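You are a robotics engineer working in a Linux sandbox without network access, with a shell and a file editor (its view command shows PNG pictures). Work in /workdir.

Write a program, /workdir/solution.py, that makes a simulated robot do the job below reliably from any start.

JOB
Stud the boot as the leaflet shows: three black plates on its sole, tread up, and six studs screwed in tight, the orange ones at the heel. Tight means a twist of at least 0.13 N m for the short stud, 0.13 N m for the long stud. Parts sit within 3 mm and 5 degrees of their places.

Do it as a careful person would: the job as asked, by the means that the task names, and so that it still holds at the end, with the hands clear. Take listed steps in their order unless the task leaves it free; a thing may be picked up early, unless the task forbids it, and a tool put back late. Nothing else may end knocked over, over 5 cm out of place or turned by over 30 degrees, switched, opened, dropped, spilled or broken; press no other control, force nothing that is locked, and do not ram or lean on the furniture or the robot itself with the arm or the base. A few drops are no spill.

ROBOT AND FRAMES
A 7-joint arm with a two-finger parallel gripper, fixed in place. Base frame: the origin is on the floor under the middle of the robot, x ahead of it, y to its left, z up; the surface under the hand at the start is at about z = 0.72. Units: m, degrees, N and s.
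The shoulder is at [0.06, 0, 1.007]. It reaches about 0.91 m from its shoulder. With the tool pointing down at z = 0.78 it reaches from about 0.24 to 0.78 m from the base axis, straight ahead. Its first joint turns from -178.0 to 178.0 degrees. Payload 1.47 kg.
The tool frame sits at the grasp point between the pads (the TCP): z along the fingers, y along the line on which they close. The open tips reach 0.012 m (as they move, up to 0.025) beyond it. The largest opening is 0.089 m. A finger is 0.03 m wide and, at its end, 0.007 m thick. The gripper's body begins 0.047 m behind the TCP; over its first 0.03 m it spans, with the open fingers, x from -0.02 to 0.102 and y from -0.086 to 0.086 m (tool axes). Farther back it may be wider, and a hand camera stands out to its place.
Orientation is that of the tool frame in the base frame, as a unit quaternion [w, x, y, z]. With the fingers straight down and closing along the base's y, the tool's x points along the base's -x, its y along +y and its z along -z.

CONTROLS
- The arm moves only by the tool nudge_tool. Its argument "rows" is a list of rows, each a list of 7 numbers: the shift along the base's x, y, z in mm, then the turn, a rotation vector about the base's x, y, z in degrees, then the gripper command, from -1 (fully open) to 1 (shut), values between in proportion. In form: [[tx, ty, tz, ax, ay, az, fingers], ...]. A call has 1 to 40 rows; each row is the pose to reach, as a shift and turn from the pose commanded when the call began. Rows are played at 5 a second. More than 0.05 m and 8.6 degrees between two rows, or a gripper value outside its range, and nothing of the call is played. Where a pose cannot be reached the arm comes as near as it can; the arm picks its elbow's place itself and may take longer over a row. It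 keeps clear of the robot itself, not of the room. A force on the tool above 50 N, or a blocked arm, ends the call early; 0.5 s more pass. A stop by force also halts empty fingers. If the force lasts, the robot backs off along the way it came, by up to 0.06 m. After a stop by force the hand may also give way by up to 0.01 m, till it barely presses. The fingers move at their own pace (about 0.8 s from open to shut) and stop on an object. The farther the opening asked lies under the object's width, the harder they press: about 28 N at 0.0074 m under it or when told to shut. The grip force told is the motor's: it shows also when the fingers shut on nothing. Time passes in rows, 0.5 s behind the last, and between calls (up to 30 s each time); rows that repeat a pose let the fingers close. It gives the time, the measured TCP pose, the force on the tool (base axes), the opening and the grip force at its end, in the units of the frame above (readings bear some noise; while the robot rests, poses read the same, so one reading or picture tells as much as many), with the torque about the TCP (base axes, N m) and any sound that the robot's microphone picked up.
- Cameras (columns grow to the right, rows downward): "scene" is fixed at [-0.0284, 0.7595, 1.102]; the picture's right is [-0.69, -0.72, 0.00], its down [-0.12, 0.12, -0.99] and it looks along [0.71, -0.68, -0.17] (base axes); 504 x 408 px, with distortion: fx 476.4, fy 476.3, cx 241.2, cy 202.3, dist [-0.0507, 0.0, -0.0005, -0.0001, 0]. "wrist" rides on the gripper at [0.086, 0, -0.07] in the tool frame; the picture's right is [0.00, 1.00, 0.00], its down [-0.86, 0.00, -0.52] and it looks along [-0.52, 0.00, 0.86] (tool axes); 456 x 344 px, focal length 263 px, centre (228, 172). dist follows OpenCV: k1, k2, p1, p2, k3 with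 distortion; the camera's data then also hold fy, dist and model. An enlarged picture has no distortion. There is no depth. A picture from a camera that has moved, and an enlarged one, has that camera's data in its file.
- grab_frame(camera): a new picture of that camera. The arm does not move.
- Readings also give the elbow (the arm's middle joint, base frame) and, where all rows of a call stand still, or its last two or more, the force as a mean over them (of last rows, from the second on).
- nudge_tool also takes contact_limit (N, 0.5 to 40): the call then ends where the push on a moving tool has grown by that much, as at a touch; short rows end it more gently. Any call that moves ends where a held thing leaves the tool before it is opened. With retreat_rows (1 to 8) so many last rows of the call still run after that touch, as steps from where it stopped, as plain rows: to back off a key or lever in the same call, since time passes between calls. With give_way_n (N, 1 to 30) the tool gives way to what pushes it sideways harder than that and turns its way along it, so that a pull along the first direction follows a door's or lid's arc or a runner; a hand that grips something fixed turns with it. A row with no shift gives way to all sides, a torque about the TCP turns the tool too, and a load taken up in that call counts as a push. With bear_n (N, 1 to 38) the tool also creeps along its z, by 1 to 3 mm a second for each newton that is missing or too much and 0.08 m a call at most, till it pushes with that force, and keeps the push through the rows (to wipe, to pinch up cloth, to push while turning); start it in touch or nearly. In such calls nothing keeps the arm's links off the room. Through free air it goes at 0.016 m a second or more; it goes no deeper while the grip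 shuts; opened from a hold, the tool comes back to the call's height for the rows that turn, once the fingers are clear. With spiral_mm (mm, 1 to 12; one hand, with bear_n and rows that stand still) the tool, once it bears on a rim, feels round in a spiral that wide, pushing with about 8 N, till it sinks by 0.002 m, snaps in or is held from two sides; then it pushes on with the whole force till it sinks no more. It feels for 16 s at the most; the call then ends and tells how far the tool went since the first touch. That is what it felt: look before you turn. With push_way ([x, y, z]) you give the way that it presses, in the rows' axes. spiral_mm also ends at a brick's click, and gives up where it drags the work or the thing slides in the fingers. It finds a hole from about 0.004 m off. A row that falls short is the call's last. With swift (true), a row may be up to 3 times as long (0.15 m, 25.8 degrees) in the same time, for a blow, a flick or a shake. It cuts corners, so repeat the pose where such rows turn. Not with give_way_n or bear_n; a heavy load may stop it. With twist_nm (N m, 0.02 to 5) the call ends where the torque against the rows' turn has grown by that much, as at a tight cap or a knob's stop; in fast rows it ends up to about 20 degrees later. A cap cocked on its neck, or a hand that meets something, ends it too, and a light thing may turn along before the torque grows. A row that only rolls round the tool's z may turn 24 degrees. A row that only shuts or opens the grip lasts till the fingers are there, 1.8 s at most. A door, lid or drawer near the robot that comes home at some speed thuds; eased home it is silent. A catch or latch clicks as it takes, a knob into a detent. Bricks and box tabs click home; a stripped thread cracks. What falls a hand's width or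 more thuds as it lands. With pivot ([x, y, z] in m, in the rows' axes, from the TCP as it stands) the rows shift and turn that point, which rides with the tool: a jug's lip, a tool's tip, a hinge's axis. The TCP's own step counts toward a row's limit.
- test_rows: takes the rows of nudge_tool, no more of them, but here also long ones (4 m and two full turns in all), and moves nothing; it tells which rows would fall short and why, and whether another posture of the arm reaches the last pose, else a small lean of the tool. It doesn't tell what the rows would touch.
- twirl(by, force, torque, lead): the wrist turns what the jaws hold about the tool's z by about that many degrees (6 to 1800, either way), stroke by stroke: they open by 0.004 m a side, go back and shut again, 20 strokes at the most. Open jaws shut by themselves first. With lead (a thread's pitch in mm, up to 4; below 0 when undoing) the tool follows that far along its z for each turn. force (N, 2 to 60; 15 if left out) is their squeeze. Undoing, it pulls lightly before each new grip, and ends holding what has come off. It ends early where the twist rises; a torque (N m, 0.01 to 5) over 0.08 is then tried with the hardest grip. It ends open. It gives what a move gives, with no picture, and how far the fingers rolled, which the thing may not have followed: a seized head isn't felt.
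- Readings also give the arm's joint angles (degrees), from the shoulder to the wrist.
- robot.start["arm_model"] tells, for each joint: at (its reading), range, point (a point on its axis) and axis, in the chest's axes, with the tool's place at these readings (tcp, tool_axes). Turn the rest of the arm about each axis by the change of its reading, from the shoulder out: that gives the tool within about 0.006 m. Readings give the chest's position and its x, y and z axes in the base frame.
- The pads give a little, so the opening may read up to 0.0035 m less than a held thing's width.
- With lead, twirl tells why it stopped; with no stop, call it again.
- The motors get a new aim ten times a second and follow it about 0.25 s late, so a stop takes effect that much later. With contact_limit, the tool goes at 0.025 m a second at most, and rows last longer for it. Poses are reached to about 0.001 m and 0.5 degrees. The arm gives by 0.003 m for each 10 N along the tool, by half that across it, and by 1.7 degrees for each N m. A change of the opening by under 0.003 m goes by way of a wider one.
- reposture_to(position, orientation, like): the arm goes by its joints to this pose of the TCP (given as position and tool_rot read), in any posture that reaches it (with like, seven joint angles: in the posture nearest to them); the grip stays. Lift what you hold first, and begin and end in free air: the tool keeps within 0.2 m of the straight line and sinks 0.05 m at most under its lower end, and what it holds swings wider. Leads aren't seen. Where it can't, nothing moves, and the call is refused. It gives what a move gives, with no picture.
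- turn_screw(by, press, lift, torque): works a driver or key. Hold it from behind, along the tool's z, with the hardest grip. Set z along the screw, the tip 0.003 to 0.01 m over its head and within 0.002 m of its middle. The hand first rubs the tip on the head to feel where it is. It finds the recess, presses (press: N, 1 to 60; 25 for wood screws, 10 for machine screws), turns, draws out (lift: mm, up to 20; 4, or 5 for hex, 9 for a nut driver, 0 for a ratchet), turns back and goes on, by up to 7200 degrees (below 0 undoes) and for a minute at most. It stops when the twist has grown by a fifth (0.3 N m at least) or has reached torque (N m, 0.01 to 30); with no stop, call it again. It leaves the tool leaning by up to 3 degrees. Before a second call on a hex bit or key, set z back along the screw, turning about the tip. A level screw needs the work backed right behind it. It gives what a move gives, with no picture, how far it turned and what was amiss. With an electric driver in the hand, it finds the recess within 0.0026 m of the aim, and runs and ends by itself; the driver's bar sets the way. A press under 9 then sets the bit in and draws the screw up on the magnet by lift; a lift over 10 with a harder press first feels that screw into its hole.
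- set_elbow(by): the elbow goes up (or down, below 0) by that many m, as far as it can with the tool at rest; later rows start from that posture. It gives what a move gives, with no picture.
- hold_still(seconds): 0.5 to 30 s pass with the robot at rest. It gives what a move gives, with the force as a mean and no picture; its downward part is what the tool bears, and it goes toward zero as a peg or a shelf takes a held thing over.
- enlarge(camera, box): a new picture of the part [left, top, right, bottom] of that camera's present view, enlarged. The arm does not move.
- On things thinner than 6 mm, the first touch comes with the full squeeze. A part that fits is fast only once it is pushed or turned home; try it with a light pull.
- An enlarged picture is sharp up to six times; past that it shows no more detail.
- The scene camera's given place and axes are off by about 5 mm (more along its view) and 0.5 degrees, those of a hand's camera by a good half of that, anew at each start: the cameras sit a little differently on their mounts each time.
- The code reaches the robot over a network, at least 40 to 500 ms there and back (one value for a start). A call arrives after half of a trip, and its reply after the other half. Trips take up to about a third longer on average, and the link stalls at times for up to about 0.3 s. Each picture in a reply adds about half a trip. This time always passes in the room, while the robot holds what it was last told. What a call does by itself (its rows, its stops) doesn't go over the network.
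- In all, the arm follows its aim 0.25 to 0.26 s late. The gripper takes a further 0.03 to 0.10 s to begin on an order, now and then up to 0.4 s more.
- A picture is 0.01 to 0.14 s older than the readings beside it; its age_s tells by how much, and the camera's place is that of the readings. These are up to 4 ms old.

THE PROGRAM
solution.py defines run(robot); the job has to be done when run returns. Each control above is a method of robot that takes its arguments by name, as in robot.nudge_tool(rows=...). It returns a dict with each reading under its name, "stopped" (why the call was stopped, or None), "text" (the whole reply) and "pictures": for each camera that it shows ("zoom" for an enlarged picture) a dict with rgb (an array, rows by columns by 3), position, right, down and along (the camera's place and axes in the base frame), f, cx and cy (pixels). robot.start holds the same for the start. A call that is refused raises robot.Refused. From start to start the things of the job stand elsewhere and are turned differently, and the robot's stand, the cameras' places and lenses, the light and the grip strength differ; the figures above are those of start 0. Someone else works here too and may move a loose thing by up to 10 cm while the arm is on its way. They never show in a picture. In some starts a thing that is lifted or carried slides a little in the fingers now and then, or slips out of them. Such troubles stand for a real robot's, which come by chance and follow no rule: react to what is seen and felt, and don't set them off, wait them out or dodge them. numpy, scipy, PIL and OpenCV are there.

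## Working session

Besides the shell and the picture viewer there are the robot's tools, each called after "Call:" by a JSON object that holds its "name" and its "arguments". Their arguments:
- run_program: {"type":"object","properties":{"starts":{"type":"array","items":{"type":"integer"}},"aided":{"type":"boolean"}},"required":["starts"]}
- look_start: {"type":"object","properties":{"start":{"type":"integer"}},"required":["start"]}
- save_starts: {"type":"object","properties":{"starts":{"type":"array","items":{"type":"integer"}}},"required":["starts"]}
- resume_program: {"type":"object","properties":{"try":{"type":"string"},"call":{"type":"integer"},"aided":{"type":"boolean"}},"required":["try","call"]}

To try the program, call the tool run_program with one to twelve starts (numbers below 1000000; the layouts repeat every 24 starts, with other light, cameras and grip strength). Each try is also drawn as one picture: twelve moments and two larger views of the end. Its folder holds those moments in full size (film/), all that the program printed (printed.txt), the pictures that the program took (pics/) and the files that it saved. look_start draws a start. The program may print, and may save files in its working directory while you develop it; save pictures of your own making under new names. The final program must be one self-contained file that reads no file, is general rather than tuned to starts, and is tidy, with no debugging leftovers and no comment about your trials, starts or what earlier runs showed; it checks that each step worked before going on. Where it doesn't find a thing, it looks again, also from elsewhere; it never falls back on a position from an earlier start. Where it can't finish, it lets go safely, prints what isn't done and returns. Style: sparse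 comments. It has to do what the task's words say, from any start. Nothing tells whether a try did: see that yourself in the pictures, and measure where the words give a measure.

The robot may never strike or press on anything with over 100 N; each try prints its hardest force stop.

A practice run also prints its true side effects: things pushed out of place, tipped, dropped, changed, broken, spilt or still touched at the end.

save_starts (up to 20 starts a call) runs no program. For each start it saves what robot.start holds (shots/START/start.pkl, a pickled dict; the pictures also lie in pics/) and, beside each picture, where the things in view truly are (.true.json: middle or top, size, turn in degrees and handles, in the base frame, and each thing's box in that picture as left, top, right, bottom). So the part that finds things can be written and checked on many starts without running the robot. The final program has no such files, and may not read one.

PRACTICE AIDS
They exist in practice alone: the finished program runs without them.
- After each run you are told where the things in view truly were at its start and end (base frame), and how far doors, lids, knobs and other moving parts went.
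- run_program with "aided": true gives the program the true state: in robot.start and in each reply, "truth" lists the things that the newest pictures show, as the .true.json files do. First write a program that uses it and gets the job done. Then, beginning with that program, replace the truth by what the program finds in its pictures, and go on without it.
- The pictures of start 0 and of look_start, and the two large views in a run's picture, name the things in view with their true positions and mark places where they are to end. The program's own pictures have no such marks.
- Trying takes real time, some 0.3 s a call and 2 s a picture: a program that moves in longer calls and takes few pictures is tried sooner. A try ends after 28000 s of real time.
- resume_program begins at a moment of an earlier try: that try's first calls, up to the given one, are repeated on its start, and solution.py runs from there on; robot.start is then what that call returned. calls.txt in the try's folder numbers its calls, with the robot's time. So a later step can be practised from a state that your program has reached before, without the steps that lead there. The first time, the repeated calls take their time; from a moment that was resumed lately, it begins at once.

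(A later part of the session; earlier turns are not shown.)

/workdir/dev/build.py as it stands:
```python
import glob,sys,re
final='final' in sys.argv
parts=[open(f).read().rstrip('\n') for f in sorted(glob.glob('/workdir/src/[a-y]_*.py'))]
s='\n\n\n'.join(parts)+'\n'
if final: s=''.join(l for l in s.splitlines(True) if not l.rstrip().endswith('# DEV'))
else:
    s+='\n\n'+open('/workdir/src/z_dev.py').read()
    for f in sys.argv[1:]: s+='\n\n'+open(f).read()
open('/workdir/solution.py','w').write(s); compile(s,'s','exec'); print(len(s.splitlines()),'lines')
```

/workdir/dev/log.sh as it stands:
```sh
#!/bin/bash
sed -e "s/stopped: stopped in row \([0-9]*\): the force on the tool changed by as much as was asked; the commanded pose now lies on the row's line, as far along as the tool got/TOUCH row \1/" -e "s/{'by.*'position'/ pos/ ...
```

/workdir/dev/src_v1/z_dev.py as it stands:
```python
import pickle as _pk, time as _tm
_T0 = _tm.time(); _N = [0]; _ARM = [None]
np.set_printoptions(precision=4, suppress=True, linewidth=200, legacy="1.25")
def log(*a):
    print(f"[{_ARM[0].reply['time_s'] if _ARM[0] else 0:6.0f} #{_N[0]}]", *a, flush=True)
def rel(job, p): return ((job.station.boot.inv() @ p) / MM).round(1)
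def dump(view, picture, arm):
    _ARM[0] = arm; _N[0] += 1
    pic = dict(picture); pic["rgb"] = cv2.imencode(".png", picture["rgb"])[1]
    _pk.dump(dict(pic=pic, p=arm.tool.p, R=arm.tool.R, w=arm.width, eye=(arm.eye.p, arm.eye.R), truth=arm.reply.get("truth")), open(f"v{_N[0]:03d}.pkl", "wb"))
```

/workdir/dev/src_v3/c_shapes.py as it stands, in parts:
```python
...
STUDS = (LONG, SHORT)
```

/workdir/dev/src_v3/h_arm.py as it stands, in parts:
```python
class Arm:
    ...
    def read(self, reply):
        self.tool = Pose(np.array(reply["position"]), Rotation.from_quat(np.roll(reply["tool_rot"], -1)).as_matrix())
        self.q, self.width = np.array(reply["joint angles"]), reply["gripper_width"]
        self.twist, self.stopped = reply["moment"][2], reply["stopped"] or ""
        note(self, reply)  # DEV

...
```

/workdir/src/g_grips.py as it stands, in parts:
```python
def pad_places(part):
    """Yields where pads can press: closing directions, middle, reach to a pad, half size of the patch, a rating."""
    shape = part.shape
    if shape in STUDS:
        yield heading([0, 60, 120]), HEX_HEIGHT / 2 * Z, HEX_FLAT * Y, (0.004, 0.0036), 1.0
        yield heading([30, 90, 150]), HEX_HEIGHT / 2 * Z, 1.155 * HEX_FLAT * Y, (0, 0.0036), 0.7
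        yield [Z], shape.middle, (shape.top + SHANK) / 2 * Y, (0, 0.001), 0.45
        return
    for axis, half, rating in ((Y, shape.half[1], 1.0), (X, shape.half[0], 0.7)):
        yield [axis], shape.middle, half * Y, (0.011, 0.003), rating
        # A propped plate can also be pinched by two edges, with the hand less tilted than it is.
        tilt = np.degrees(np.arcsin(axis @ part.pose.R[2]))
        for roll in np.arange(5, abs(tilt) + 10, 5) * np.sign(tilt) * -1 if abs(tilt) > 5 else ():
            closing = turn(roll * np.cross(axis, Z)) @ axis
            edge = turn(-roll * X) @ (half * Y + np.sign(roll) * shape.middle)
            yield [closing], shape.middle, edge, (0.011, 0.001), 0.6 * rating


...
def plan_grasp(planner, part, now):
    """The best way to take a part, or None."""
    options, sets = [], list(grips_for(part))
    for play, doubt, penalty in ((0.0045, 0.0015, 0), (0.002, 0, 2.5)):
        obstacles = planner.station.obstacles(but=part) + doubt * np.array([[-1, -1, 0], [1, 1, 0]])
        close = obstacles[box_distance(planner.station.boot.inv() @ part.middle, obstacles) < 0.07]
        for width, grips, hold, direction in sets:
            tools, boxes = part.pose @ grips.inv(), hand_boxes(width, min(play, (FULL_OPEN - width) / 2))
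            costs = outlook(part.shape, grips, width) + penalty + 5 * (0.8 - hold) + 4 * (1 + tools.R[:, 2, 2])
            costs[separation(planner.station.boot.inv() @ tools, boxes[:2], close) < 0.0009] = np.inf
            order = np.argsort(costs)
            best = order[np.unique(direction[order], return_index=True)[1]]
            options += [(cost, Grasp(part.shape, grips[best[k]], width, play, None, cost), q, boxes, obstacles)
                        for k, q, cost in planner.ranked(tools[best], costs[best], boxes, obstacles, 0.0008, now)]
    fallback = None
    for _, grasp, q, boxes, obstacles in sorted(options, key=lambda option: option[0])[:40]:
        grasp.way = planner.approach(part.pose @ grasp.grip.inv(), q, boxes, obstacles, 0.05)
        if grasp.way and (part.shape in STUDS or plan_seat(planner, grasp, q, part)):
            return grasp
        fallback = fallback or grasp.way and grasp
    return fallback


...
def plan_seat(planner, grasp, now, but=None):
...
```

```bash
cd /workdir; python3 - <<'E'
s=open('src/g_grips.py').read()
s=s.replace("""        if grasp.way and (part.shape in STUDS or plan_seat(planner, grasp, q, part)):
            return grasp
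        fallback = fallback or grasp.way and grasp
    return fallback
""","""        if grasp.way:
            if part.shape in STUDS or plan_seat(planner, grasp, q, part):
                return grasp
            fallback = fallback or grasp
    return fallback
""")
s=s.replace("""        for roll in np.arange(5, abs(tilt) + 10, 5) * np.sign(tilt) * -1 if abs(tilt) > 5 else ():
""","""        for roll in -np.sign(tilt) * np.arange(5, abs(tilt) + 10, 5) if abs(tilt) > 5 else ():
""")
open('src/g_grips.py','w').write(s)
E
cat dev/lib.py | head -40; export OMP_NUM_THREADS=1; (python3 dev/t6.py 9 10 3 > /tmp/t6a.txt &  python3 dev/t6.py 8 13 15 > /tmp/t6b.txt; wait); cut -c1-220 /tmp/t6a.txt /tmp/t6b.txt
```

```text
import glob,pickle,time,sys,os
for f in sorted(glob.glob('/workdir/src/[a-y]_*.py')): exec(compile(open(f).read(),f,'exec'))
np.set_printoptions(precision=4, suppress=True, linewidth=200,legacy='1.25')
log=print
def load(f,mount=np.zeros(6),w=None):
    d=pickle.load(open(f,'rb'))
    if d['pic']['rgb'].ndim<3: d['pic']['rgb']=cv2.imdecode(d['pic']['rgb'],1)
    if 'mount' in d and not np.any(mount): mount=d['mount']
    tool=Pose(d['p'],d['R']); pic=d['pic']
    u,_,vv=np.linalg.svd(np.stack([pic[k] for k in ("right","down","along")],1)); told=Pose(np.array(pic['position']),u@vv)
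    eye=Pose(*d['eye']) if 'eye' in d else tool.inv()@told@Pose(mount[:3],turn(mount[3:]))
    v=View(pic,tool,w or d['w'] or 0.089,eye); v.truth=d.get('truth'); v.told=told; v.d=d; return v
def show(ims,n=4,f='/workdir/pics/a.png'):
    ims=[np.clip(i,0,255).astype(np.uint8) for i in ims]; ims=[np.dstack([i]*3) if i.ndim==2 else i for i in ims]
    h=max(i.shape[0] for i in ims); w=max(i.shape[1] for i in ims)
    ims=[cv2.copyMakeBorder(i,0,h-i.shape[0],0,w-i.shape[1],0) for i in ims]
    while len(ims)%n: ims.append(ims[0]*0)
    cv2.imwrite(f,np.vstack([np.hstack(ims[i:i+n]) for i in range(0,len(ims),n)])[...,::-1])
def draw(v,shape,pose,col=(0,255,0),im=None,k=2):
    if im is None: im=cv2.resize(v.rgb.astype(np.uint8),None,fx=k,fy=k,interpolation=cv2.INTER_CUBIC)
    _,px,_,_=shape.outline(v,pose); sh=v.shows(px)
    for p,s in zip(px,sh): cv2.circle(im,tuple(np.round((p+0.5)*k-0.5).astype(int).tolist()),1,col if s else (255,0,0),-1)
    return im
def crop(v,im,P,r=0.02,k=2,size=300):
    c=(v.pixel(P)+0.5)*k; h=r*v.scale(P)*k
    M=np.array([[size/2/h,0,size/2-c[0]*size/2/h],[0,size/2/h,size/2-c[1]*size/2/h]])
    return cv2.warpAffine(im,M,(size,size))
def label(im,t):
    for i,l in enumerate(t.split('\n')): cv2.putText(im,l,(3,14+14*i),0,0.45,(200,0,200),1)
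    return im
import re
def runlog(d):
    return open(d+'/log.txt').read() if os.path.exists(d+'/log.txt') else open(d+'/printed.txt').read()
def bootof(d):
    m=re.search(r'#(\d+)\] boot \[([^\]]*)\] (\S+)',runlog(d)); return Pose(np.array(m[2].split(),float),turn(float(m[3])*Z))
start 9 [0.605 0.22  0.72 ]
  toe plate  t  0 [-75 240  25] c 1.2 w38 play4 lean  0 slant   0 [ 44  46   0  75   0  59 -44] 2 seat (0, array([16, 18,  0, 94,  0, 67, 16])) 2 0.8s 0.7s
  heel plate t  0 [  5 245  25] c 1.4 w46 play4 lean 10 slant  10 [ 38  57   0  58  10  60 -60] 2 seat (10, array([32, 25,  0, 87, -6, 60, 35])) 2 1.1s 0.5s
  ball plate t  0 [ 85 238  25] c 3.8 w82 play4 lean 25 slant  25 [ 40  68   1  45 -22  50  52] 2 seat (25, array([ 30,  33,   0,  74, -22,  86, 123])) 2 1.2s 0.6s
  short stud t 90 [ -37 -172   19] c13.6 w20 play4 lean 25 slant-115 [  1  18  -2 125  43  37  74] 2 ground (25, array([ 38,  12,  -2, 137,  50,  32,  67])) 3 0.6s 0.9s
  short stud t  0 [   6 -162   22] c 8.2 w17 play4 lean 30 slant -30 [-4 43 -1 82 24 76 41] 2 hole (30, array([-8, 42,  0, 84, 24, 75, 41])) 1 1.6s 0.4s
  short stud t  0 [  12 -272   28] c 1.5 w17 play4 lean  0 slant   0 [ -5  27   0 106   0  47  21] 1 socket (0, array([15, 24,  0, 86,  0, 71,  1])) 2 2.0s 0.3s
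  short stud t  0 [  75 -305   22] c 7.7 w20 play4 lean  0 slant  -0 [-9 40  0 86  0 54 83] 1 hole (0, array([  0,  19,   0, 121,   0,  40,  60])) 1 1.6s 0.4s
  long stud  t  0 [-122 -265   25] c 1.8 w17 play4 lean  0 slant  -0 [ -6   7   0 138   0  36  48] 1 socket (0, array([15, 24,  0, 86,  0, 71,  1])) 2 1.9s 0.4s
  long stud  t  0 [ 124 -199   25] c 1.6 w17 play4 lean  0 slant   0 [ 2 49  0 70  0 61  8] 1 socket (0, array([15, 24,  0, 86,  0, 71,  1])) 2 2.0s 0.3s
start 10 [0.605 0.22  0.72 ]
  toe plate  t  0 [-75 240  25] c 1.2 w38 play4 lean  0 slant   0 [ 44  46   0  75   0  59 -44] 2 seat (0, array([16, 18,  0, 95,  0, 67, 16])) 2 0.7s 0.6s
  heel plate t  0 [  5 245  25] c 1.4 w46 play4 lean 10 slant  10 [ 38  57   0  58  10  60 -60] 2 seat (10, array([32, 25,  0, 87, -6, 60, 35])) 2 0.9s 0.4s
  ball plate t  0 [ 85 238  25] c 3.8 w82 play4 lean 25 slant  25 [ 40  68   1  45 -22  50  52] 2 seat (25, array([ 30,  33,   0,  74, -22,  86, 123])) 2 1.1s 0.5s
  short stud t  0 [-156 -156   11] c 8.2 w20 play4 lean  5 slant  -5 [  8   3  -1 145   0  38  -3] 2 hole (5, array([  1,  19,   0, 119,   0,  47,   1])) 2 1.4s 0.4s
  short stud t 90 [  -3 -172   19] c13.4 w20 play4 lean 25 slant-115 [ -3  30  -1 105  30  56  58] 2 ground (25, array([ 38,  12,  -2, 137,  50,  32,  67])) 4 0.4s 1.1s
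  short stud t 90 [ -13 -308   19] c 8.9 w20 play4 lean  5 slant  85 [-12  25   0 111   7  44  82] 1 hole (74, array([ -21,   67,    0,   59,   43,  116, -145])) 2 0.5s 0.3s
  short stud t  0 [  74 -272   28] c 1.5 w17 play4 lean  0 slant   0 [-5 38  0 88  0 54  4] 1 socket (0, array([15, 24,  0, 86,  0, 71,  1])) 2 1.6s 0.2s
  long stud  t  0 [-139 -283   25] c 2.1 w17 play4 lean  0 slant   0 [ -9   4   0 141   0  35 -40] 1 socket (0, array([15, 24,  0, 86,  0, 71,  1])) 2 1.8s 0.3s
  long stud  t  0 [  75 -175   25] c 7.1 w17 play4 lean 10 slant -10 [ 1 39  0 87 13 55 78] 1 hole (10, array([ -1,  20,   0, 117,  12,  48,  50])) 2 1.5s 0.4s
start 3 [0.605 0.22  0.72 ]
  toe plate  t  0 [-75 240  25] c 1.2 w38 play4 lean  0 slant   0 [ 44  46   0  75   0  59 -44] 2 seat (0, array([16, 18,  0, 95,  0, 67, 16])) 2 0.7s 0.7s
  heel plate t  0 [  5 245  25] c 1.4 w46 play4 lean 10 slant  10 [ 38  57   0  58  10  60 -60] 2 seat (10, array([32, 25,  0, 87, -6, 60, 35])) 2 1.2s 0.5s
  ball plate t  0 [ 85 238  25] c 3.8 w82 play4 lean 25 slant  25 [ 40  68   1  45 -22  50  52] 2 seat (25, array([ 30,  33,   0,  74, -22,  86, 123])) 2 1.2s 0.6s
  short stud t  0 [-132 -129   22] c 1.8 w17 play4 lean  0 slant   0 [ 12   6   0 138   0  36  49] 2 socket (0, array([15, 24,  0, 86,  0, 71,  1])) 2 1.6s 0.4s
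  short stud t  0 [  35 -174   22] c 7.7 w17 play4 lean 20 slant -20 [-1 33 -1 98 26 53 69] 2 hole (20, array([  0,  30,   0, 101,   0,  69,   0])) 2 1.2s 0.4s
  short stud t  0 [  12 -272   28] c 1.5 w17 play4 lean  0 slant   0 [ -5  27   0 106   0  47 -39] 1 socket (0, array([15, 24,  0, 86,  0, 71,  1])) 2 1.6s 0.2s
  short stud t  0 [  74 -272   28] c 1.5 w17 play4 lean  0 slant   0 [-5 38  0 88  0 54  4] 1 socket (0, array([15, 24,  0, 86,  0, 71,  1])) 2 1.8s 0.2s
  long stud  t  0 [-104 -263   25] c 1.6 w17 play4 lean  0 slant   0 [ -6   9   0 134   0  37  47] 1 socket (0, array([15, 24,  0, 86,  0, 71,  1])) 2 1.7s 0.2s
  long stud  t  0 [ 106 -157   25] c 1.6 w17 play4 lean  0 slant   0 [ 4 48  0 73  0 59 -4] 1 socket (0, array([15, 24,  0, 86,  0, 71,  1])) 2 1.5s 0.2s
start 8 [0.605 0.12  0.72 ]
  toe plate  t  0 [-75 240  25] c 1.2 w38 play4 lean  0 slant   0 [ 37  33   0  97   0  50 -51] 2 seat (0, array([ 5, 15,  0, 99,  0, 66,  5])) 2 0.8s 0.6s
  heel plate t  0 [  5 245  25] c 1.2 w46 play4 lean  0 slant   0 [ 34  47   0  74   0  59 -59] 2 seat (0, array([22, 23,  0, 87,  0, 70, 22])) 2 1.3s 0.5s
  ball plate t  0 [ 85 238  25] c 1.4 w38 play4 lean 10 slant  10 [ 27  60   0  51  10  64 -67] 2 seat (10, array([ 11,   9,   0, 110,  -2,  52,  13])) 2 1.2s 0.5s
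  short stud t  0 [ -93 -191   22] c 1.6 w17 play4 lean  0 slant   0 [-10  11  -1 132   0  37   4] 2 socket (0, array([ 5, 20,  0, 91,  0, 69,  0])) 2 2.0s 0.5s
  short stud t  0 [   3 -169   22] c 7.9 w17 play4 lean 25 slant -25 [-14  39  -1  88  21  70  42] 2 hole (25, array([-12,  37,   0,  90,   1,  78,   2])) 2 1.5s 0.5s
  short stud t 45 [  -3 -349   10] c17.0 w17 play2 lean 21 slant -45 [-27  30  -2 108  34  36  12] 1 ground (45, array([-14,  27,   0, 116, -30,  75, 155])) 2 0.5s 0.6s
  short stud t111 [  50 -373    9] c12.7 w20 play4 lean  6 slant-105 [-23  39   0  91   0  44   2] 1 ground (15, array([-35,   8,  -1, 140,  22,  40,  50])) 2 0.6s 0.5s
  long stud  t  0 [ -87 -326   25] c 1.5 w17 play4 lean  0 slant   0 [-24  19   0 120   0  41   7] 1 socket (0, array([ 5, 20,  0, 91,  0, 69,  0])) 2 2.1s 0.3s
  long stud  t  0 [ 130 -235   25] c 1.6 w17 play4 lean  0 slant   0 [-10  54   0  62   0  64 -18] 1 socket (0, array([ 5, 20,  0, 91,  0, 69,  0])) 2 2.2s 0.3s
start 13 [0.605 0.02  0.72 ]
  toe plate  t  0 [-75 240  25] c 1.2 w38 play4 lean  0 slant   0 [ 29  24   0 112   0  44 -59] 2 seat (0, array([ -5,  15,   0, 100,   0,  66,  -5])) 2 0.7s 0.5s
  heel plate t  0 [  5 245  25] c 1.2 w46 play4 lean  0 slant   0 [ 26  37   0  91   0  52 -67] 2 seat (0, array([13, 17,  0, 96,  0, 67, 13])) 2 0.9s 0.3s
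  ball plate t  0 [ 85 238  25] c 1.2 w38 play4 lean  0 slant   0 [ 22  52   0  64   0  63 -68] 2 seat (0, array([ 0, 15,  0, 99,  0, 66,  0])) 2 0.9s 0.4s
  short stud t 90 [ -87 -232   19] c12.4 w20 play4 lean  0 slant  90 [-25  19   0 121   0  40 -23] 2 ground (0, array([-42,  13,   0, 134,   0,  33, -12])) 1 0.6s 0.5s
  short stud t  0 [  12 -210   28] c 1.5 w17 play4 lean  0 slant   0 [-20  34   0  96   0  50 -37] 2 socket (0, array([-5, 20,  0, 91,  0, 69,  0])) 2 1.5s 0.4s
  short stud t  0 [  67 -369   11] c 1.6 w17 play4 lean  0 slant   0 [-30  61   0  51   0  68 -34] 1 socket (0, array([-5, 20,  0, 91,  0, 69,  0])) 2 1.7s 0.2s
  short stud t  0 [ 131 -352   11] c 7.9 w17 play4 lean 20 slant  20 [-22  65   0  47 -20  59  68] 1 hole (20, array([-23,  38,   0,  87, -13,  71, 149])) 1 1.2s 0.3s
  long stud  t103 [  -9 -405    9] c 9.4 w20 play4 lean  8 slant  95 [ -34   42    0   86   -8   46 -129] 1 hole (74, array([ -44,   69,    0,   56,   49,  113, -140])) 2 0.6s 0.3s
  long stud  t103 [ 199 -177    9] c 9.4 w20 play4 lean 13 slant  90 [-13  61   0  54   7  53 153] 1 hole (74, array([ -44,   69,    0,   56,   49,  113, -140])) 2 0.7s 0.4s
start 15 [ 0.605 -0.03   0.72 ]
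  toe plate  t  0 [-75 240  25] c 1.2 w38 play4 lean  0 slant   0 [ 24  21   0 117   0  42 -64] 2 seat (0, array([-10,  16,   0,  98,   0,  66, -10])) 2 0.6s 0.5s
  heel plate t  0 [  5 245  25] c 1.2 w46 play4 lean  0 slant   0 [ 21  33   0  97   0  49 -72] 2 seat (0, array([ 8, 16,  0, 98,  0, 66,  8])) 2 1.1s 0.4s
  ball plate t  0 [ 85 238  25] c 1.2 w38 play4 lean  0 slant   0 [ 18  48   0  72   0  60 -72] 1 seat (0, array([-5, 15,  0, 99,  0, 66, -5])) 2 1.0s 0.3s
  short stud t  0 [-107 -195   22] c 1.5 w17 play4 lean  0 slant   0 [-27  17   0 123   0  40  26] 2 socket (0, array([-10,  21,   0,  89,   0,  69,  -1])) 2 1.9s 0.5s
  short stud t  0 [ -51 -178   22] c 8.1 w20 play4 lean 15 slant -15 [-28  30  -1 101  13  60  40] 2 hole (15, array([-29,  33,   0,  97,  12,  61,  39])) 1 1.4s 0.3s
  short stud t 45 [  11 -397   10] c 8.3 w20 play4 lean  0 slant  45 [-38  62   0  49   0  69  58] 1 hole (45, array([ -38,   60,    0,   56,   26,  102, -146])) 2 0.8s 0.4s
  short stud t180 [  45 -375   11] c14.4 w17 play4 lean 15 slant 165 [-29  67   0  42 -16  73 -83] 1 ground (55, array([ -66,   24,   -1,  130,   79,   56, -148])) 2 1.6s 0.5s
  long stud  t  0 [-140 -238   25] c 1.5 w17 play4 lean  0 slant   0 [-34  16   0 124   0  40   9] 2 socket (0, array([-10,  21,   0,  89,   0,  69,  -1])) 2 1.8s 0.4s
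  long stud  t  0 [  74 -210   31] c 1.6 w17 play4 lean  0 slant   0 [-21  48   0  72   0  61 -46] 2 socket (0, array([-10,  21,   0,  89,   0,  69,  -1])) 2 1.6s 0.5s
```

```bash
cd /workdir; ls runs | tr '\n' ' '; echo; for r in runs/015_start42 runs/019_start66 ; do echo == $r; bash dev/log.sh $r | grep -B8 -A12 -E "slipped" | cut -c1-200 | head -60; done
```

```text
003_start0 004_start0 005_start0 006_start0 007_start0 008_start0 009_start13 009_start15 009_start18 009_start23 009_start6 009_start8 010_start0 010_start18 010_start8 011_start0 011_start18 011_start8 012_start0 012_start18 012_start8 013_start0 013_start18 013_start8 014_start24 014_start25 014_start26 014_start27 014_start28 014_start29 014_start30 014_start31 014_start32 014_start33 014_start34 014_start35 015_start36 015_start37 015_start38 015_start39 015_start40 015_start41 015_start42 015_start43 015_start44 015_start45 015_start46 015_start47 016_start37 016_start41 016_start43 016_start44 017_start28 017_start36 017_start39 017_start40 017_start41 017_start45 018_start48 018_start49 018_start50 018_start51 018_start52 018_start53 018_start54 018_start55 018_start56 018_start57 018_start58 018_start59 019_start60 019_start61 019_start62 019_start63 019_start64 019_start65 019_start66 019_start67 019_start68 019_start69 019_start70 019_start71 
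== runs/015_start42
[ 571 #55] grasp long stud t103 [-206.3 -322.7 8.5] cost 9.7 w20 play 4.5 slant 90 lean 13 z -2.5 [ -29. 22. -2. 121. -159. -41. -114.]
[ 578 #55] settle [-0.5 0.1 0.3] 0.15
[ 581 #55] at grasp [-0.5 -0.1 0.7] width 0.0184
[ 584 #56] in hand [0.9 0.3 0.1] [ 1.1 0.6 -1. ] [43.39 0.61] 0.0175
[ 584 #56] carry stand_in_hole [ -41.9 -225.2 45.9] 74 [ -21. 67. -0. 58. 43. 116. -145.]
[ 584 #56] REFUSED [ -30. 22. -2. 122. -159. -40. -114.] [ -25. 9. -1. 90. -58. 38. -129.]
[ 591 #56] stopped: the held thing left the tool; the commanded pose is now the measured o [0.2, -1.5, 4.6]
[ 591 #56] posture off [ -27. 15. -1. 106. -109. -1. -122.] [ -28.2 22.6 -3.7 107.3 -135.8 -30.6 -114. ]
[ 591 #56] Trouble: the long stud slipped out
[ 599 #58] inspect [ -17.7 -363.4 19. ] ('long stud', 103, [ -10.6, -369.6, 8.5]), -6)
[ 599 #58] Trouble: no long stud can be gripped
[ 606 #60] inspect [ -17.7 -363.4 19. ] ('long stud', 103, [ -10.6, -369.6, 8.5]), -6)
[ 606 #60] Trouble: no long stud can be gripped
[ 612 #62] inspect [ 58.3 -127.4 19. ] None
[ 612 #63] inspect [ 46.3 -373.4 19. ] ('short stud', 45, [ 52.3, -380.1, 9.5]), 101)
[ 664 #70] inspect [ -25. -125. 190.] None
[ 664 #71] inspect [-25. -75. 190.] None
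[ 664 #72] inspect [-25. -25. 190.] None
[ 664 #73] inspect [-25. 25. 190.] None
[ 664 #74] inspect [-25. 75. 190.] ('long stud', 0, [-21.8, 99.7, 198.8]), 45)
[ 664 #75] inspect [-25. 125. 190.] ('long stud', 0, [-21.4, 103.7, 190.9]), 44)
== runs/019_start66
[ 74 #16] inspect [ 4.8 244.4 27. ] ('heel plate', 0, [ 4.5, 244.8, 25. ]), 93)
[ 74 #16] grasp heel plate t0 [ 4.5 244.8 25. ] cost 0.7 w46 play 4.5 slant 10 lean 10 z 1.4 [ 38. 57. -0. 58. 10. 60. -60.]
[ 82 #16] settle [ 0.3 -0.2 -0.1] 0.31
[ 85 #16] at grasp [ 0.3 0. -0.2] width 0.046
[ 88 #17] in hand [ 0.3 -0.3 -0.5] [-0.6 0.1 -0. ] [168.31 0.84] 0.046
[ 88 #17] carry seat [ -3.9 101.6 203.7] 10 [32. 25. 0. 87. -6. 59. 35.]
[ 92 #17] stopped: the held thing left the tool; the commanded pose is now the measured o [-0.6, 0.0, -0.3]
[ 92 #17] sound/odd: ['heard: thud']
[ 92 #17] Trouble: the heel plate slipped out
[ 98 #18] inspect [ -25. -125. 190.] None
[ 98 #19] inspect [-25. -75. 190.] None
[ 98 #20] inspect [-25. -25. 190.] None
[ 98 #21] inspect [-25. 25. 190.] None
[ 98 #22] inspect [-25. 75. 190.] None
[ 98 #23] inspect [-25. 125. 190.] None
[ 98 #24] inspect [ 25. -125. 190.] None
[ 98 #25] inspect [ 25. -75. 190.] None
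[ 98 #26] inspect [ 25. -25. 190.] None
[ 98 #27] inspect [ 25. 25. 190.] None
[ 98 #28] inspect [ 25. 75. 190.] None
[ 98 #29] inspect [ 25. 125. 190.] None
```

```bash
cd /workdir; python3 dev/build.py final; grep -nE "log\(|DEV|dump\(|trace\(|note\(|stud_yaw|\.reply" solution.py; cp -r src dev/src_v4
```

```text
1620 lines
185:            image = cv2.GaussianBlur(np.log(self.rgb + 25), (0, 0), 0.8)
672:    image = np.log(rgb + 25)
685:    light = np.log(rgb.max(2) + 10)
```

Call:
{"name": "run_program", "arguments": {"starts": [72,73,74,75,76,77,78,79,80,81,82,83]}}

```text
start 72: the program ran to its end; ended at 1547 s after 572 calls; force stops 0; side effects: none; picture: runs/020_start72/film.png
truly, at the start (base frame, m): toe plate middle [0.58, 0.21, 0.746], turned -2.0 degrees; heel plate middle [0.66, 0.216, 0.746], turned 3.0 degrees; ball plate middle [0.74, 0.208, 0.746], turned 0.0 degrees; short stud middle [0.512, -0.214, 0.742], turned 7.0 degrees; short stud middle [0.667, -0.24, 0.748], turned -73.0 degrees; short stud middle [0.672, -0.339, 0.739], turned 170.0 degrees; short stud middle [0.718, -0.338, 0.739], turned 10.0 degrees; long stud middle [0.522, -0.342, 0.745], turned -147.0 degrees; long stud middle [0.717, -0.195, 0.74], turned 178.0 degrees
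truly, at the end (base frame, m): toe plate middle [0.653, -0.099, 0.902], turned -90.0 degrees; heel plate middle [0.656, 0.072, 0.902], turned -91.0 degrees; ball plate middle [0.655, -0.048, 0.902], turned -90.0 degrees; short stud middle [0.679, -0.048, 0.911], turned 1.0 degrees; short stud middle [0.631, -0.048, 0.911], turned -57.0 degrees; short stud middle [0.625, -0.098, 0.911], turned -60.0 degrees; short stud middle [0.681, -0.099, 0.911], turned 118.0 degrees; long stud middle [0.634, 0.072, 0.913], turned -171.0 degrees; long stud middle [0.677, 0.072, 0.913], turned -173.0 degrees; boot on its last middle [0.655, -0.03, 0.818], turned -90.0 degrees; boot stud work board middle [0.655, -0.03, 0.731], turned -90.0 degrees
Done: heel plate.
Done: ball plate.
Done: toe plate.
Done: stud 1 of the heel plate, 0.36 N m.
Done: stud 2 of the heel plate, 0.32 N m.
Done: stud 1 of the ball plate, 0.28 N m.
Done: stud 2 of the ball plate, 0.26 N m.
Done: stud 1 of the toe plate, 0.26 N m.
Done: stud 2 of the toe plate, 0.28 N m.

start 73: the program ran to its end; ended at 1584 s after 583 calls; force stops 0; side effects: none; picture: runs/020_start73/film.png
truly, at the start (base frame, m): toe plate middle [0.53, 0.36, 0.746], turned -2.0 degrees; heel plate middle [0.61, 0.365, 0.746], turned 3.0 degrees; ball plate middle [0.69, 0.358, 0.746], turned 0.0 degrees; short stud middle [0.473, -0.068, 0.742], turned 13.0 degrees; short stud middle [0.606, -0.053, 0.739], turned 79.0 degrees; short stud middle [0.616, -0.234, 0.728], turned 173.0 degrees; short stud middle [0.713, -0.109, 0.742], turned 102.0 degrees; long stud middle [0.527, -0.208, 0.745], turned 87.0 degrees; long stud middle [0.717, -0.075, 0.745], turned 64.0 degrees; boot on its last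 middle [0.605, 0.12, 0.818], turned -90.0 degrees
truly, at the end (base frame, m): toe plate middle [0.603, 0.051, 0.902], turned -90.0 degrees; heel plate middle [0.605, 0.222, 0.902], turned -91.0 degrees; ball plate middle [0.605, 0.102, 0.902], turned 90.0 degrees; short stud middle [0.581, 0.102, 0.911], turned 15.0 degrees; short stud middle [0.631, 0.052, 0.911], turned -54.0 degrees; short stud middle [0.575, 0.052, 0.911], turned -169.0 degrees; short stud middle [0.629, 0.102, 0.911], turned 75.0 degrees; long stud middle [0.584, 0.222, 0.913], turned 84.0 degrees; long stud middle [0.627, 0.222, 0.913], turned -160.0 degrees; boot on its last middle [0.605, 0.12, 0.818], turned -90.0 degrees; boot stud work board middle [0.605, 0.12, 0.731], turned -90.0 degrees
Done: heel plate.
Done: ball plate.
Done: toe plate.
Done: stud 1 of the heel plate, 0.34 N m.
Done: stud 2 of the heel plate, 0.33 N m.
Done: stud 1 of the ball plate, 0.31 N m.
Done: stud 2 of the ball plate, 0.30 N m.
Done: stud 1 of the toe plate, 0.27 N m.
Done: stud 2 of the toe plate, 0.32 N m.

start 74: the program ran to its end; ended at 1607 s after 524 calls; force stops 0; side effects: none; picture: runs/020_start74/film.png
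truly, at the start (base frame, m): toe plate middle [0.58, 0.36, 0.746], turned -2.0 degrees; heel plate middle [0.66, 0.365, 0.746], turned 3.0 degrees; ball plate middle [0.74, 0.358, 0.746], turned 0.0 degrees; short stud middle [0.525, -0.026, 0.742], turned 123.0 degrees; short stud middle [0.667, -0.09, 0.748], turned -73.0 degrees; short stud middle [0.667, -0.152, 0.748], turned -56.0 degrees; short stud middle [0.693, -0.211, 0.742], turned -37.0 degrees; long stud middle [0.461, -0.119, 0.729], turned 86.0 degrees; long stud middle [0.741, -0.056, 0.745], turned 71.0 degrees
truly, at the end (base frame, m): toe plate middle [0.652, 0.051, 0.902], turned 90.0 degrees; heel plate middle [0.655, 0.223, 0.902], turned -91.0 degrees; ball plate middle [0.655, 0.102, 0.902], turned -91.0 degrees; short stud middle [0.68, 0.052, 0.911], turned 129.0 degrees; short stud middle [0.679, 0.102, 0.911], turned -105.0 degrees; short stud middle [0.631, 0.102, 0.911], turned -44.0 degrees; short stud middle [0.624, 0.052, 0.911], turned -54.0 degrees; long stud middle [0.677, 0.223, 0.913], turned -160.0 degrees; long stud middle [0.634, 0.223, 0.913], turned 142.0 degrees; boot on its last middle [0.655, 0.12, 0.818], turned -90.0 degrees; boot stud work board middle [0.655, 0.12, 0.731], turned -90.0 degrees
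Done: heel plate.
Done: ball plate.
Done: toe plate.
Done: stud 1 of the heel plate, 0.35 N m.
Done: stud 2 of the heel plate, 0.32 N m.
Done: stud 1 of the ball plate, 0.29 N m.
Done: stud 2 of the ball plate, 0.31 N m.
Done: stud 1 of the toe plate, 0.30 N m.
Done: stud 2 of the toe plate, 0.27 N m.

start 75: the program ran to its end; ended at 1457 s after 470 calls; force stops 0; side effects: none; picture: runs/020_start75/film.png
truly, at the start (base frame, m): toe plate middle [0.53, 0.46, 0.746], turned -2.0 degrees; heel plate middle [0.61, 0.465, 0.746], turned 3.0 degrees; ball plate middle [0.69, 0.458, 0.746], turned 0.0 degrees; short stud middle [0.473, 0.091, 0.742], turned 53.0 degrees; short stud middle [0.64, 0.046, 0.742], turned -57.0 degrees; short stud middle [0.617, -0.052, 0.748], turned -56.0 degrees; short stud middle [0.679, -0.052, 0.748], turned -39.0 degrees; long stud middle [0.501, -0.043, 0.745], turned -83.0 degrees; long stud middle [0.711, 0.063, 0.745], turned 38.0 degrees
truly, at the end (base frame, m): toe plate middle [0.603, 0.151, 0.902], turned 90.0 degrees; heel plate middle [0.605, 0.322, 0.902], turned -91.0 degrees; ball plate middle [0.605, 0.202, 0.902], turned -90.0 degrees; short stud middle [0.574, 0.152, 0.911], turned 74.0 degrees; short stud middle [0.63, 0.152, 0.911], turned 14.0 degrees; short stud middle [0.629, 0.202, 0.911], turned -37.0 degrees; short stud middle [0.581, 0.202, 0.911], turned -35.0 degrees; long stud middle [0.584, 0.322, 0.913], turned -89.0 degrees; long stud middle [0.627, 0.322, 0.913], turned 26.0 degrees; boot on its last middle [0.605, 0.22, 0.818], turned -90.0 degrees; boot stud work board middle [0.605, 0.22, 0.731], turned -90.0 degrees
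Done: heel plate.
Done: ball plate.
Done: toe plate.
Done: stud 1 of the heel plate, 0.35 N m.
Done: stud 2 of the heel plate, 0.34 N m.
Done: stud 1 of the ball plate, 0.31 N m.
Done: stud 2 of the ball plate, 0.31 N m.
Done: stud 1 of the toe plate, 0.28 N m.
Done: stud 2 of the toe plate, 0.29 N m.

start 76: the program ran to its end; ended at 1663 s after 575 calls; force stops 0; side effects: none; picture: runs/020_start76/film.png
truly, at the start (base frame, m): toe plate middle [0.53, 0.26, 0.746], turned -2.0 degrees; heel plate middle [0.61, 0.265, 0.746], turned 3.0 degrees; ball plate middle [0.69, 0.258, 0.746], turned 0.0 degrees; short stud middle [0.569, -0.154, 0.739], turned -98.0 degrees; short stud middle [0.628, -0.159, 0.742], turned 56.0 degrees; short stud middle [0.617, -0.252, 0.748], turned -56.0 degrees; short stud middle [0.669, -0.292, 0.742], turned 28.0 degrees; long stud middle [0.576, -0.311, 0.745], turned -45.0 degrees; long stud middle [0.772, -0.223, 0.729], turned 172.0 degrees; boot on its last middle [0.605, 0.02, 0.818], turned -90.0 degrees
truly, at the end (base frame, m): toe plate middle [0.603, -0.049, 0.902], turned -90.0 degrees; heel plate middle [0.605, 0.122, 0.902], turned -91.0 degrees; ball plate middle [0.605, 0.002, 0.902], turned -91.0 degrees; short stud middle [0.63, -0.049, 0.911], turned -58.0 degrees; short stud middle [0.574, -0.048, 0.911], turned 120.0 degrees; short stud middle [0.581, 0.002, 0.911], turned -51.0 degrees; short stud middle [0.629, 0.002, 0.911], turned 7.0 degrees; long stud middle [0.584, 0.122, 0.913], turned -44.0 degrees; long stud middle [0.627, 0.122, 0.913], turned 73.0 degrees; boot on its last middle [0.605, 0.02, 0.818], turned -90.0 degrees; boot stud work board middle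 [0.605, 0.02, 0.731], turned -90.0 degrees
Done: heel plate.
Done: ball plate.
Done: toe plate.
Done: stud 1 of the heel plate, 0.29 N m.
Done: stud 2 of the heel plate, 0.30 N m.
Done: stud 1 of the ball plate, 0.27 N m.
Done: stud 2 of the ball plate, 0.30 N m.
Done: stud 1 of the toe plate, 0.25 N m.
Done: stud 2 of the toe plate, 0.29 N m.

start 77: the program ran to its end; ended at 1397 s after 470 calls; force stops 0; side effects: none; picture: runs/020_start77/film.png
truly, at the start (base frame, m): toe plate middle [0.53, 0.21, 0.746], turned -2.0 degrees; heel plate middle [0.61, 0.215, 0.746], turned 3.0 degrees; ball plate middle [0.69, 0.208, 0.746], turned 0.0 degrees; short stud middle [0.555, -0.24, 0.748], turned -90.0 degrees; short stud middle [0.617, -0.24, 0.748], turned -73.0 degrees; short stud middle [0.656, -0.36, 0.742], turned 2.0 degrees; short stud middle [0.779, -0.259, 0.731], turned -29.0 degrees; long stud middle [0.594, -0.343, 0.745], turned -144.0 degrees; long stud middle [0.722, -0.191, 0.745], turned -84.0 degrees; boot on its last middle [0.605, -0.03, 0.818], turned -90.0 degrees
truly, at the end (base frame, m): toe plate middle [0.603, -0.099, 0.902], turned -90.0 degrees; heel plate middle [0.606, 0.072, 0.902], turned -91.0 degrees; ball plate middle [0.605, -0.048, 0.902], turned -91.0 degrees; short stud middle [0.629, -0.048, 0.911], turned -116.0 degrees; short stud middle [0.581, -0.048, 0.911], turned -56.0 degrees; short stud middle [0.575, -0.098, 0.911], turned 1.0 degrees; short stud middle [0.631, -0.099, 0.911], turned 109.0 degrees; long stud middle [0.628, 0.072, 0.913], turned -171.0 degrees; long stud middle [0.585, 0.072, 0.913], turned -170.0 degrees; boot on its last middle [0.605, -0.03, 0.818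], turned -90.0 degrees; boot stud work board middle [0.605, -0.03, 0.731], turned -90.0 degrees
Done: heel plate.
Done: ball plate.
Done: toe plate.
Done: stud 1 of the heel plate, 0.33 N m.
Done: stud 2 of the heel plate, 0.27 N m.
Done: stud 1 of the ball plate, 0.27 N m.
Done: stud 2 of the ball plate, 0.29 N m.
Done: stud 1 of the toe plate, 0.27 N m.
Done: stud 2 of the toe plate, 0.27 N m.

start 78: the program ran to its end; ended at 1575 s after 584 calls; force stops 0; side effects: none; picture: runs/020_start78/film.png
truly, at the start (base frame, m): toe plate middle [0.53, 0.26, 0.746], turned -2.0 degrees; heel plate middle [0.61, 0.265, 0.746], turned 3.0 degrees; ball plate middle [0.69, 0.258, 0.746], turned 0.0 degrees; short stud middle [0.519, -0.179, 0.739], turned 79.0 degrees; short stud middle [0.594, -0.16, 0.742], turned 161.0 degrees; short stud middle [0.582, -0.337, 0.728], turned -69.0 degrees; short stud middle [0.708, -0.263, 0.742], turned -3.0 degrees; long stud middle [0.517, -0.313, 0.745], turned -96.0 degrees; long stud middle [0.769, -0.214, 0.729], turned 84.0 degrees; boot on its last middle [0.605, 0.02, 0.818], turned -90.0 degrees
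truly, at the end (base frame, m): toe plate middle [0.603, -0.049, 0.902], turned -90.0 degrees; heel plate middle [0.605, 0.122, 0.902], turned -91.0 degrees; ball plate middle [0.605, 0.002, 0.902], turned -90.0 degrees; short stud middle [0.631, -0.049, 0.911], turned -178.0 degrees; short stud middle [0.575, -0.049, 0.911], turned -176.0 degrees; short stud middle [0.629, 0.002, 0.911], turned -113.0 degrees; short stud middle [0.581, 0.002, 0.911], turned -54.0 degrees; long stud middle [0.583, 0.122, 0.913], turned -106.0 degrees; long stud middle [0.626, 0.122, 0.913], turned 131.0 degrees; boot on its last middle [0.605, 0.02, 0.818], turned -90.0 degrees; boot stud work board middle [0.605, 0.02, 0.731], turned -90.0 degrees
Done: heel plate.
Done: ball plate.
Done: toe plate.
Done: stud 1 of the heel plate, 0.30 N m.
Done: stud 2 of the heel plate, 0.35 N m.
Done: stud 1 of the ball plate, 0.30 N m.
Done: stud 2 of the ball plate, 0.33 N m.
Done: stud 1 of the toe plate, 0.31 N m.
Done: stud 2 of the toe plate, 0.28 N m.

start 79: the program ran to its end; ended at 1527 s after 542 calls; force stops 0; side effects: none; picture: runs/020_start79/film.png
truly, at the start (base frame, m): toe plate middle [0.53, 0.21, 0.746], turned -2.0 degrees; heel plate middle [0.61, 0.215, 0.746], turned 3.0 degrees; ball plate middle [0.69, 0.208, 0.746], turned 0.0 degrees; short stud middle [0.5, -0.204, 0.742], turned 105.0 degrees; short stud middle [0.617, -0.24, 0.748], turned -73.0 degrees; short stud middle [0.596, -0.356, 0.742], turned 76.0 degrees; short stud middle [0.667, -0.34, 0.739], turned -170.0 degrees; long stud middle [0.488, -0.329, 0.745], turned 110.0 degrees; long stud middle [0.718, -0.221, 0.745], turned 142.0 degrees; boot on its last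 middle [0.605, -0.03, 0.818], turned -90.0 degrees
truly, at the end (base frame, m): toe plate middle [0.603, -0.099, 0.902], turned -90.0 degrees; heel plate middle [0.605, 0.072, 0.902], turned -91.0 degrees; ball plate middle [0.605, -0.048, 0.902], turned -91.0 degrees; short stud middle [0.629, -0.048, 0.911], turned 120.0 degrees; short stud middle [0.581, -0.048, 0.911], turned -59.0 degrees; short stud middle [0.575, -0.099, 0.911], turned 60.0 degrees; short stud middle [0.631, -0.099, 0.911], turned -122.0 degrees; long stud middle [0.584, 0.072, 0.913], turned 73.0 degrees; long stud middle [0.627, 0.072, 0.913], turned 131.0 degrees; boot on its last middle [0.605, -0.03, 0.818], turned -90.0 degrees; boot stud work board middle [0.605, -0.03, 0.731], turned -90.0 degrees
Done: heel plate.
Done: ball plate.
Done: toe plate.
Done: stud 1 of the heel plate, 0.29 N m.
Done: stud 2 of the heel plate, 0.27 N m.
Done: stud 1 of the ball plate, 0.26 N m.
Done: stud 2 of the ball plate, 0.29 N m.
Done: stud 1 of the toe plate, 0.28 N m.
Done: stud 2 of the toe plate, 0.26 N m.

start 80: the program ran to its end; ended at 1511 s after 528 calls; force stops 0; side effects: none; picture: runs/020_start80/film.png
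truly, at the start (base frame, m): toe plate middle [0.53, 0.36, 0.746], turned -2.0 degrees; heel plate middle [0.61, 0.365, 0.746], turned 3.0 degrees; short stud middle [0.512, -0.071, 0.742], turned -45.0 degrees; short stud middle [0.608, -0.049, 0.742], turned -37.0 degrees; short stud middle [0.601, -0.23, 0.729], turned 44.0 degrees; short stud middle [0.655, -0.253, 0.729], turned 65.0 degrees; long stud middle [0.518, -0.206, 0.745], turned -1.0 degrees; long stud middle [0.735, -0.115, 0.745], turned -82.0 degrees
truly, at the end (base frame, m): toe plate middle [0.602, 0.051, 0.902], turned -90.0 degrees; heel plate middle [0.605, 0.222, 0.902], turned -91.0 degrees; ball plate middle [0.605, 0.102, 0.902], turned 89.0 degrees; short stud middle [0.581, 0.102, 0.911], turned -44.0 degrees; short stud middle [0.629, 0.102, 0.911], turned 15.0 degrees; short stud middle [0.574, 0.052, 0.911], turned 126.0 degrees; short stud middle [0.63, 0.051, 0.911], turned 9.0 degrees; long stud middle [0.584, 0.222, 0.913], turned 23.0 degrees; long stud middle [0.627, 0.222, 0.913], turned -101.0 degrees; boot on its last middle [0.605, 0.12, 0.818], turned -90.0 degrees; boot stud work board middle [0.605, 0.12, 0.731], turned -90.0 degrees
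Done: heel plate.
Done: ball plate.
Done: toe plate.
Done: stud 1 of the heel plate, 0.35 N m.
Done: stud 2 of the heel plate, 0.35 N m.
Done: stud 1 of the ball plate, 0.29 N m.
Done: stud 2 of the ball plate, 0.31 N m.
Done: stud 1 of the toe plate, 0.27 N m.
Done: stud 2 of the toe plate, 0.30 N m.

start 81: the program ran to its end; ended at 1577 s after 525 calls; force stops 0; side effects: none; picture: runs/020_start81/film.png
truly, at the start (base frame, m): toe plate middle [0.53, 0.46, 0.746], turned -2.0 degrees; heel plate middle [0.61, 0.465, 0.746], turned 3.0 degrees; ball plate middle [0.69, 0.458, 0.746], turned 0.0 degrees; short stud middle [0.568, 0.048, 0.739], turned -20.0 degrees; short stud middle [0.611, 0.058, 0.742], turned -86.0 degrees; short stud middle [0.617, -0.052, 0.748], turned -56.0 degrees; short stud middle [0.68, -0.085, 0.742], turned 28.0 degrees; long stud middle [0.483, -0.045, 0.745], turned 96.0 degrees; long stud middle [0.729, 0.021, 0.745], turned 24.0 degrees; yellow duster middle [0.535, -0.348, 0.74]
truly, at the end (base frame, m): toe plate middle [0.602, 0.151, 0.902], turned 90.0 degrees; heel plate middle [0.605, 0.322, 0.902], turned -91.0 degrees; ball plate middle [0.605, 0.202, 0.902], turned -91.0 degrees; short stud middle [0.63, 0.152, 0.911], turned -166.0 degrees; short stud middle [0.574, 0.152, 0.911], turned 17.0 degrees; short stud middle [0.581, 0.202, 0.911], turned -35.0 degrees; short stud middle [0.629, 0.202, 0.911], turned 84.0 degrees; long stud middle [0.627, 0.322, 0.913], turned 148.0 degrees; long stud middle [0.584, 0.323, 0.913], turned -90.0 degrees; boot on its last middle [0.605, 0.22, 0.818], turned -90.0 degrees; boot stud work board middle [0.605, 0.22, 0.731], turned -90.0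 degrees
Done: heel plate.
Done: ball plate.
Done: toe plate.
Done: stud 1 of the heel plate, 0.36 N m.
Done: stud 2 of the heel plate, 0.32 N m.
Done: stud 1 of the ball plate, 0.33 N m.
Done: stud 2 of the ball plate, 0.29 N m.
Done: stud 1 of the toe plate, 0.30 N m.
Done: stud 2 of the toe plate, 0.30 N m.

start 82: the program ran to its end; ended at 1514 s after 582 calls; force stops 0; side effects: none; picture: runs/020_start82/film.png
truly, at the start (base frame, m): toe plate middle [0.53, 0.46, 0.746], turned -2.0 degrees; heel plate middle [0.61, 0.465, 0.746], turned 3.0 degrees; ball plate middle [0.69, 0.458, 0.746], turned 0.0 degrees; short stud middle [0.449, 0.064, 0.731], turned -49.0 degrees; short stud middle [0.602, 0.048, 0.739], turned 9.0 degrees; short stud middle [0.592, -0.088, 0.739], turned 170.0 degrees; short stud middle [0.679, -0.052, 0.748], turned -39.0 degrees; long stud middle [0.466, -0.063, 0.745], turned 121.0 degrees; long stud middle [0.68, 0.045, 0.745], turned 125.0 degrees
truly, at the end (base frame, m): toe plate middle [0.603, 0.151, 0.902], turned 90.0 degrees; heel plate middle [0.605, 0.322, 0.902], turned -91.0 degrees; ball plate middle [0.605, 0.202, 0.902], turned -90.0 degrees; short stud middle [0.574, 0.152, 0.911], turned -106.0 degrees; short stud middle [0.63, 0.152, 0.911], turned -106.0 degrees; short stud middle [0.629, 0.202, 0.911], turned -98.0 degrees; short stud middle [0.581, 0.202, 0.911], turned -35.0 degrees; long stud middle [0.584, 0.323, 0.913], turned 91.0 degrees; long stud middle [0.627, 0.322, 0.913], turned -152.0 degrees; boot on its last middle [0.605, 0.22, 0.818], turned -90.0 degrees; boot stud work board middle [0.605, 0.22, 0.731], turned -90.0 degrees
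Done: heel plate.
Done: ball plate.
Done: toe plate.
Done: stud 1 of the heel plate, 0.36 N m.
Done: stud 2 of the heel plate, 0.36 N m.
Done: stud 1 of the ball plate, 0.31 N m.
Done: stud 2 of the ball plate, 0.33 N m.
Done: stud 1 of the toe plate, 0.33 N m.
Done: stud 2 of the toe plate, 0.29 N m.

start 83: the program ran to its end; ended at 1632 s after 544 calls; force stops 0; side effects: none; picture: runs/020_start83/film.png
truly, at the start (base frame, m): toe plate middle [0.58, 0.21, 0.746], turned -2.0 degrees; heel plate middle [0.66, 0.215, 0.746], turned 3.0 degrees; ball plate middle [0.74, 0.208, 0.746], turned 0.0 degrees; short stud middle [0.568, -0.243, 0.739], turned 89.0 degrees; short stud middle [0.628, -0.202, 0.742], turned -5.0 degrees; short stud middle [0.635, -0.341, 0.742], turned 62.0 degrees; short stud middle [0.702, -0.386, 0.731], turned -122.0 degrees; long stud middle [0.555, -0.386, 0.734], turned -101.0 degrees; long stud middle [0.716, -0.21, 0.745], turned -15.0 degrees; boot on its last middle [0.655, -0.03, 0.818], turned -90.0 degrees
truly, at the end (base frame, m): toe plate middle [0.653, -0.099, 0.902], turned -90.0 degrees; heel plate middle [0.655, 0.072, 0.902], turned -91.0 degrees; ball plate middle [0.655, -0.048, 0.902], turned -91.0 degrees; short stud middle [0.68, -0.099, 0.911], turned -65.0 degrees; short stud middle [0.679, -0.048, 0.911], turned 1.0 degrees; short stud middle [0.631, -0.048, 0.911], turned 121.0 degrees; short stud middle [0.624, -0.099, 0.911], turned 176.0 degrees; long stud middle [0.634, 0.072, 0.913], turned -113.0 degrees; long stud middle [0.677, 0.072, 0.913], turned 5.0 degrees; boot on its last middle [0.655, -0.03, 0.818], turned -90.0 degrees; boot stud work board middle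 [0.655, -0.03, 0.731], turned -90.0 degrees
Done: heel plate.
Done: ball plate.
Done: toe plate.
Done: stud 1 of the heel plate, 0.35 N m.
Done: stud 2 of the heel plate, 0.35 N m.
Done: stud 1 of the ball plate, 0.36 N m.
Done: stud 2 of the ball plate, 0.35 N m.
Done: stud 1 of the toe plate, 0.34 N m.
Done: stud 2 of the toe plate, 0.32 N m.
```

View /workdir/runs/020_start83/film.png

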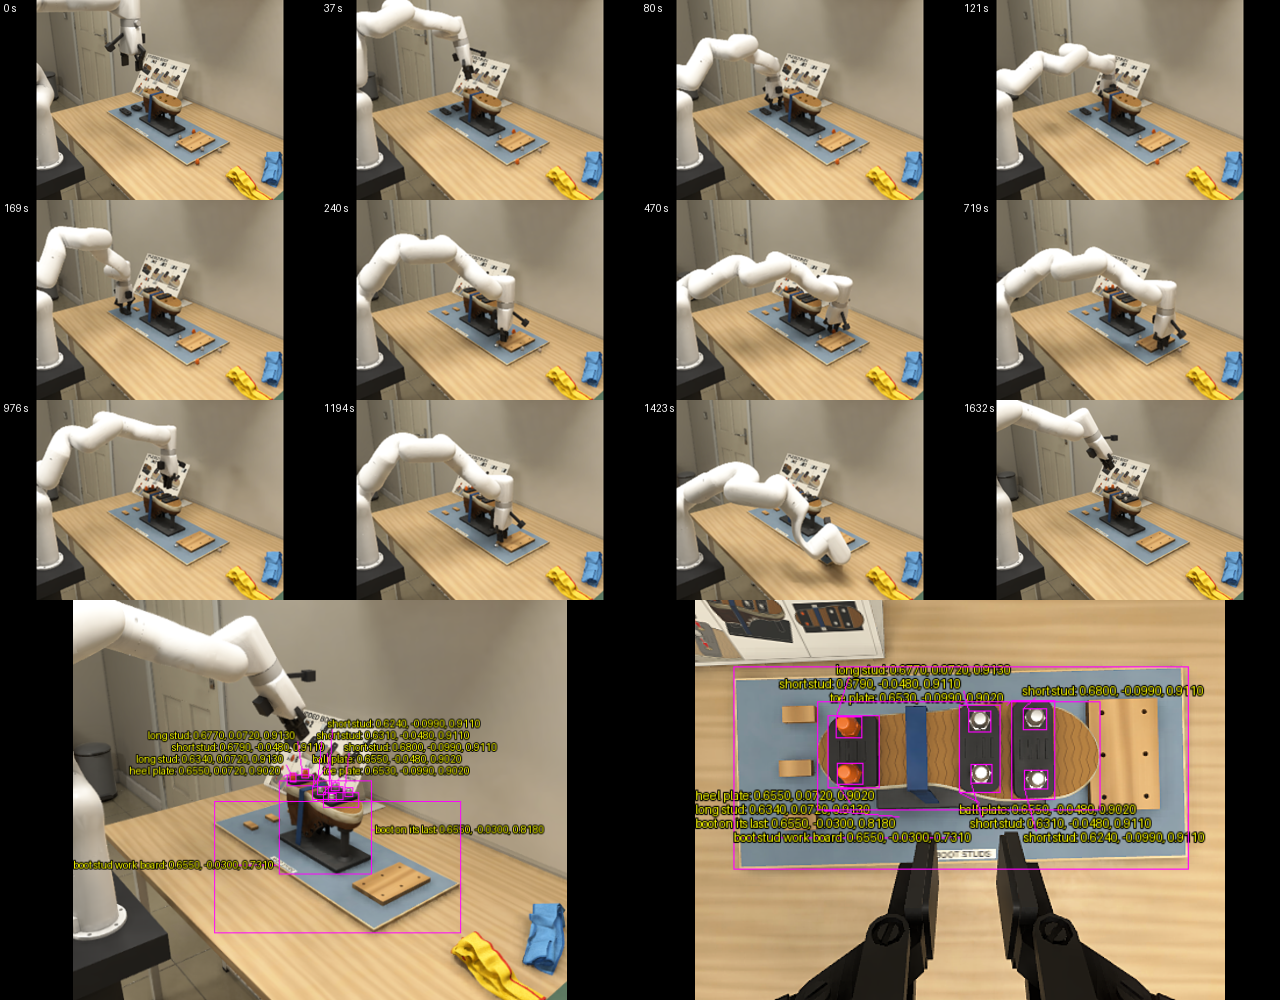

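```bash
cd /workdir; cp solution.py dev/solution_v4_final.py; ls runs/020_start83 runs/020_start83/film; du -sh runs; df -h /workdir | tail -1
```

```text
runs/020_start83:
calls.txt
film
film.png
pics
printed.txt
solution.py

runs/020_start83/film:
00_0s.png
01_37s.png
02_80s.png
03_121s.png
04_169s.png
05_240s.png
06_470s.png
07_719s.png
08_976s.png
09_1194s.png
10_1423s.png
11_1632s.png
3.4G	runs
/dev/vda        252G  4.8G   77G   6% /
```

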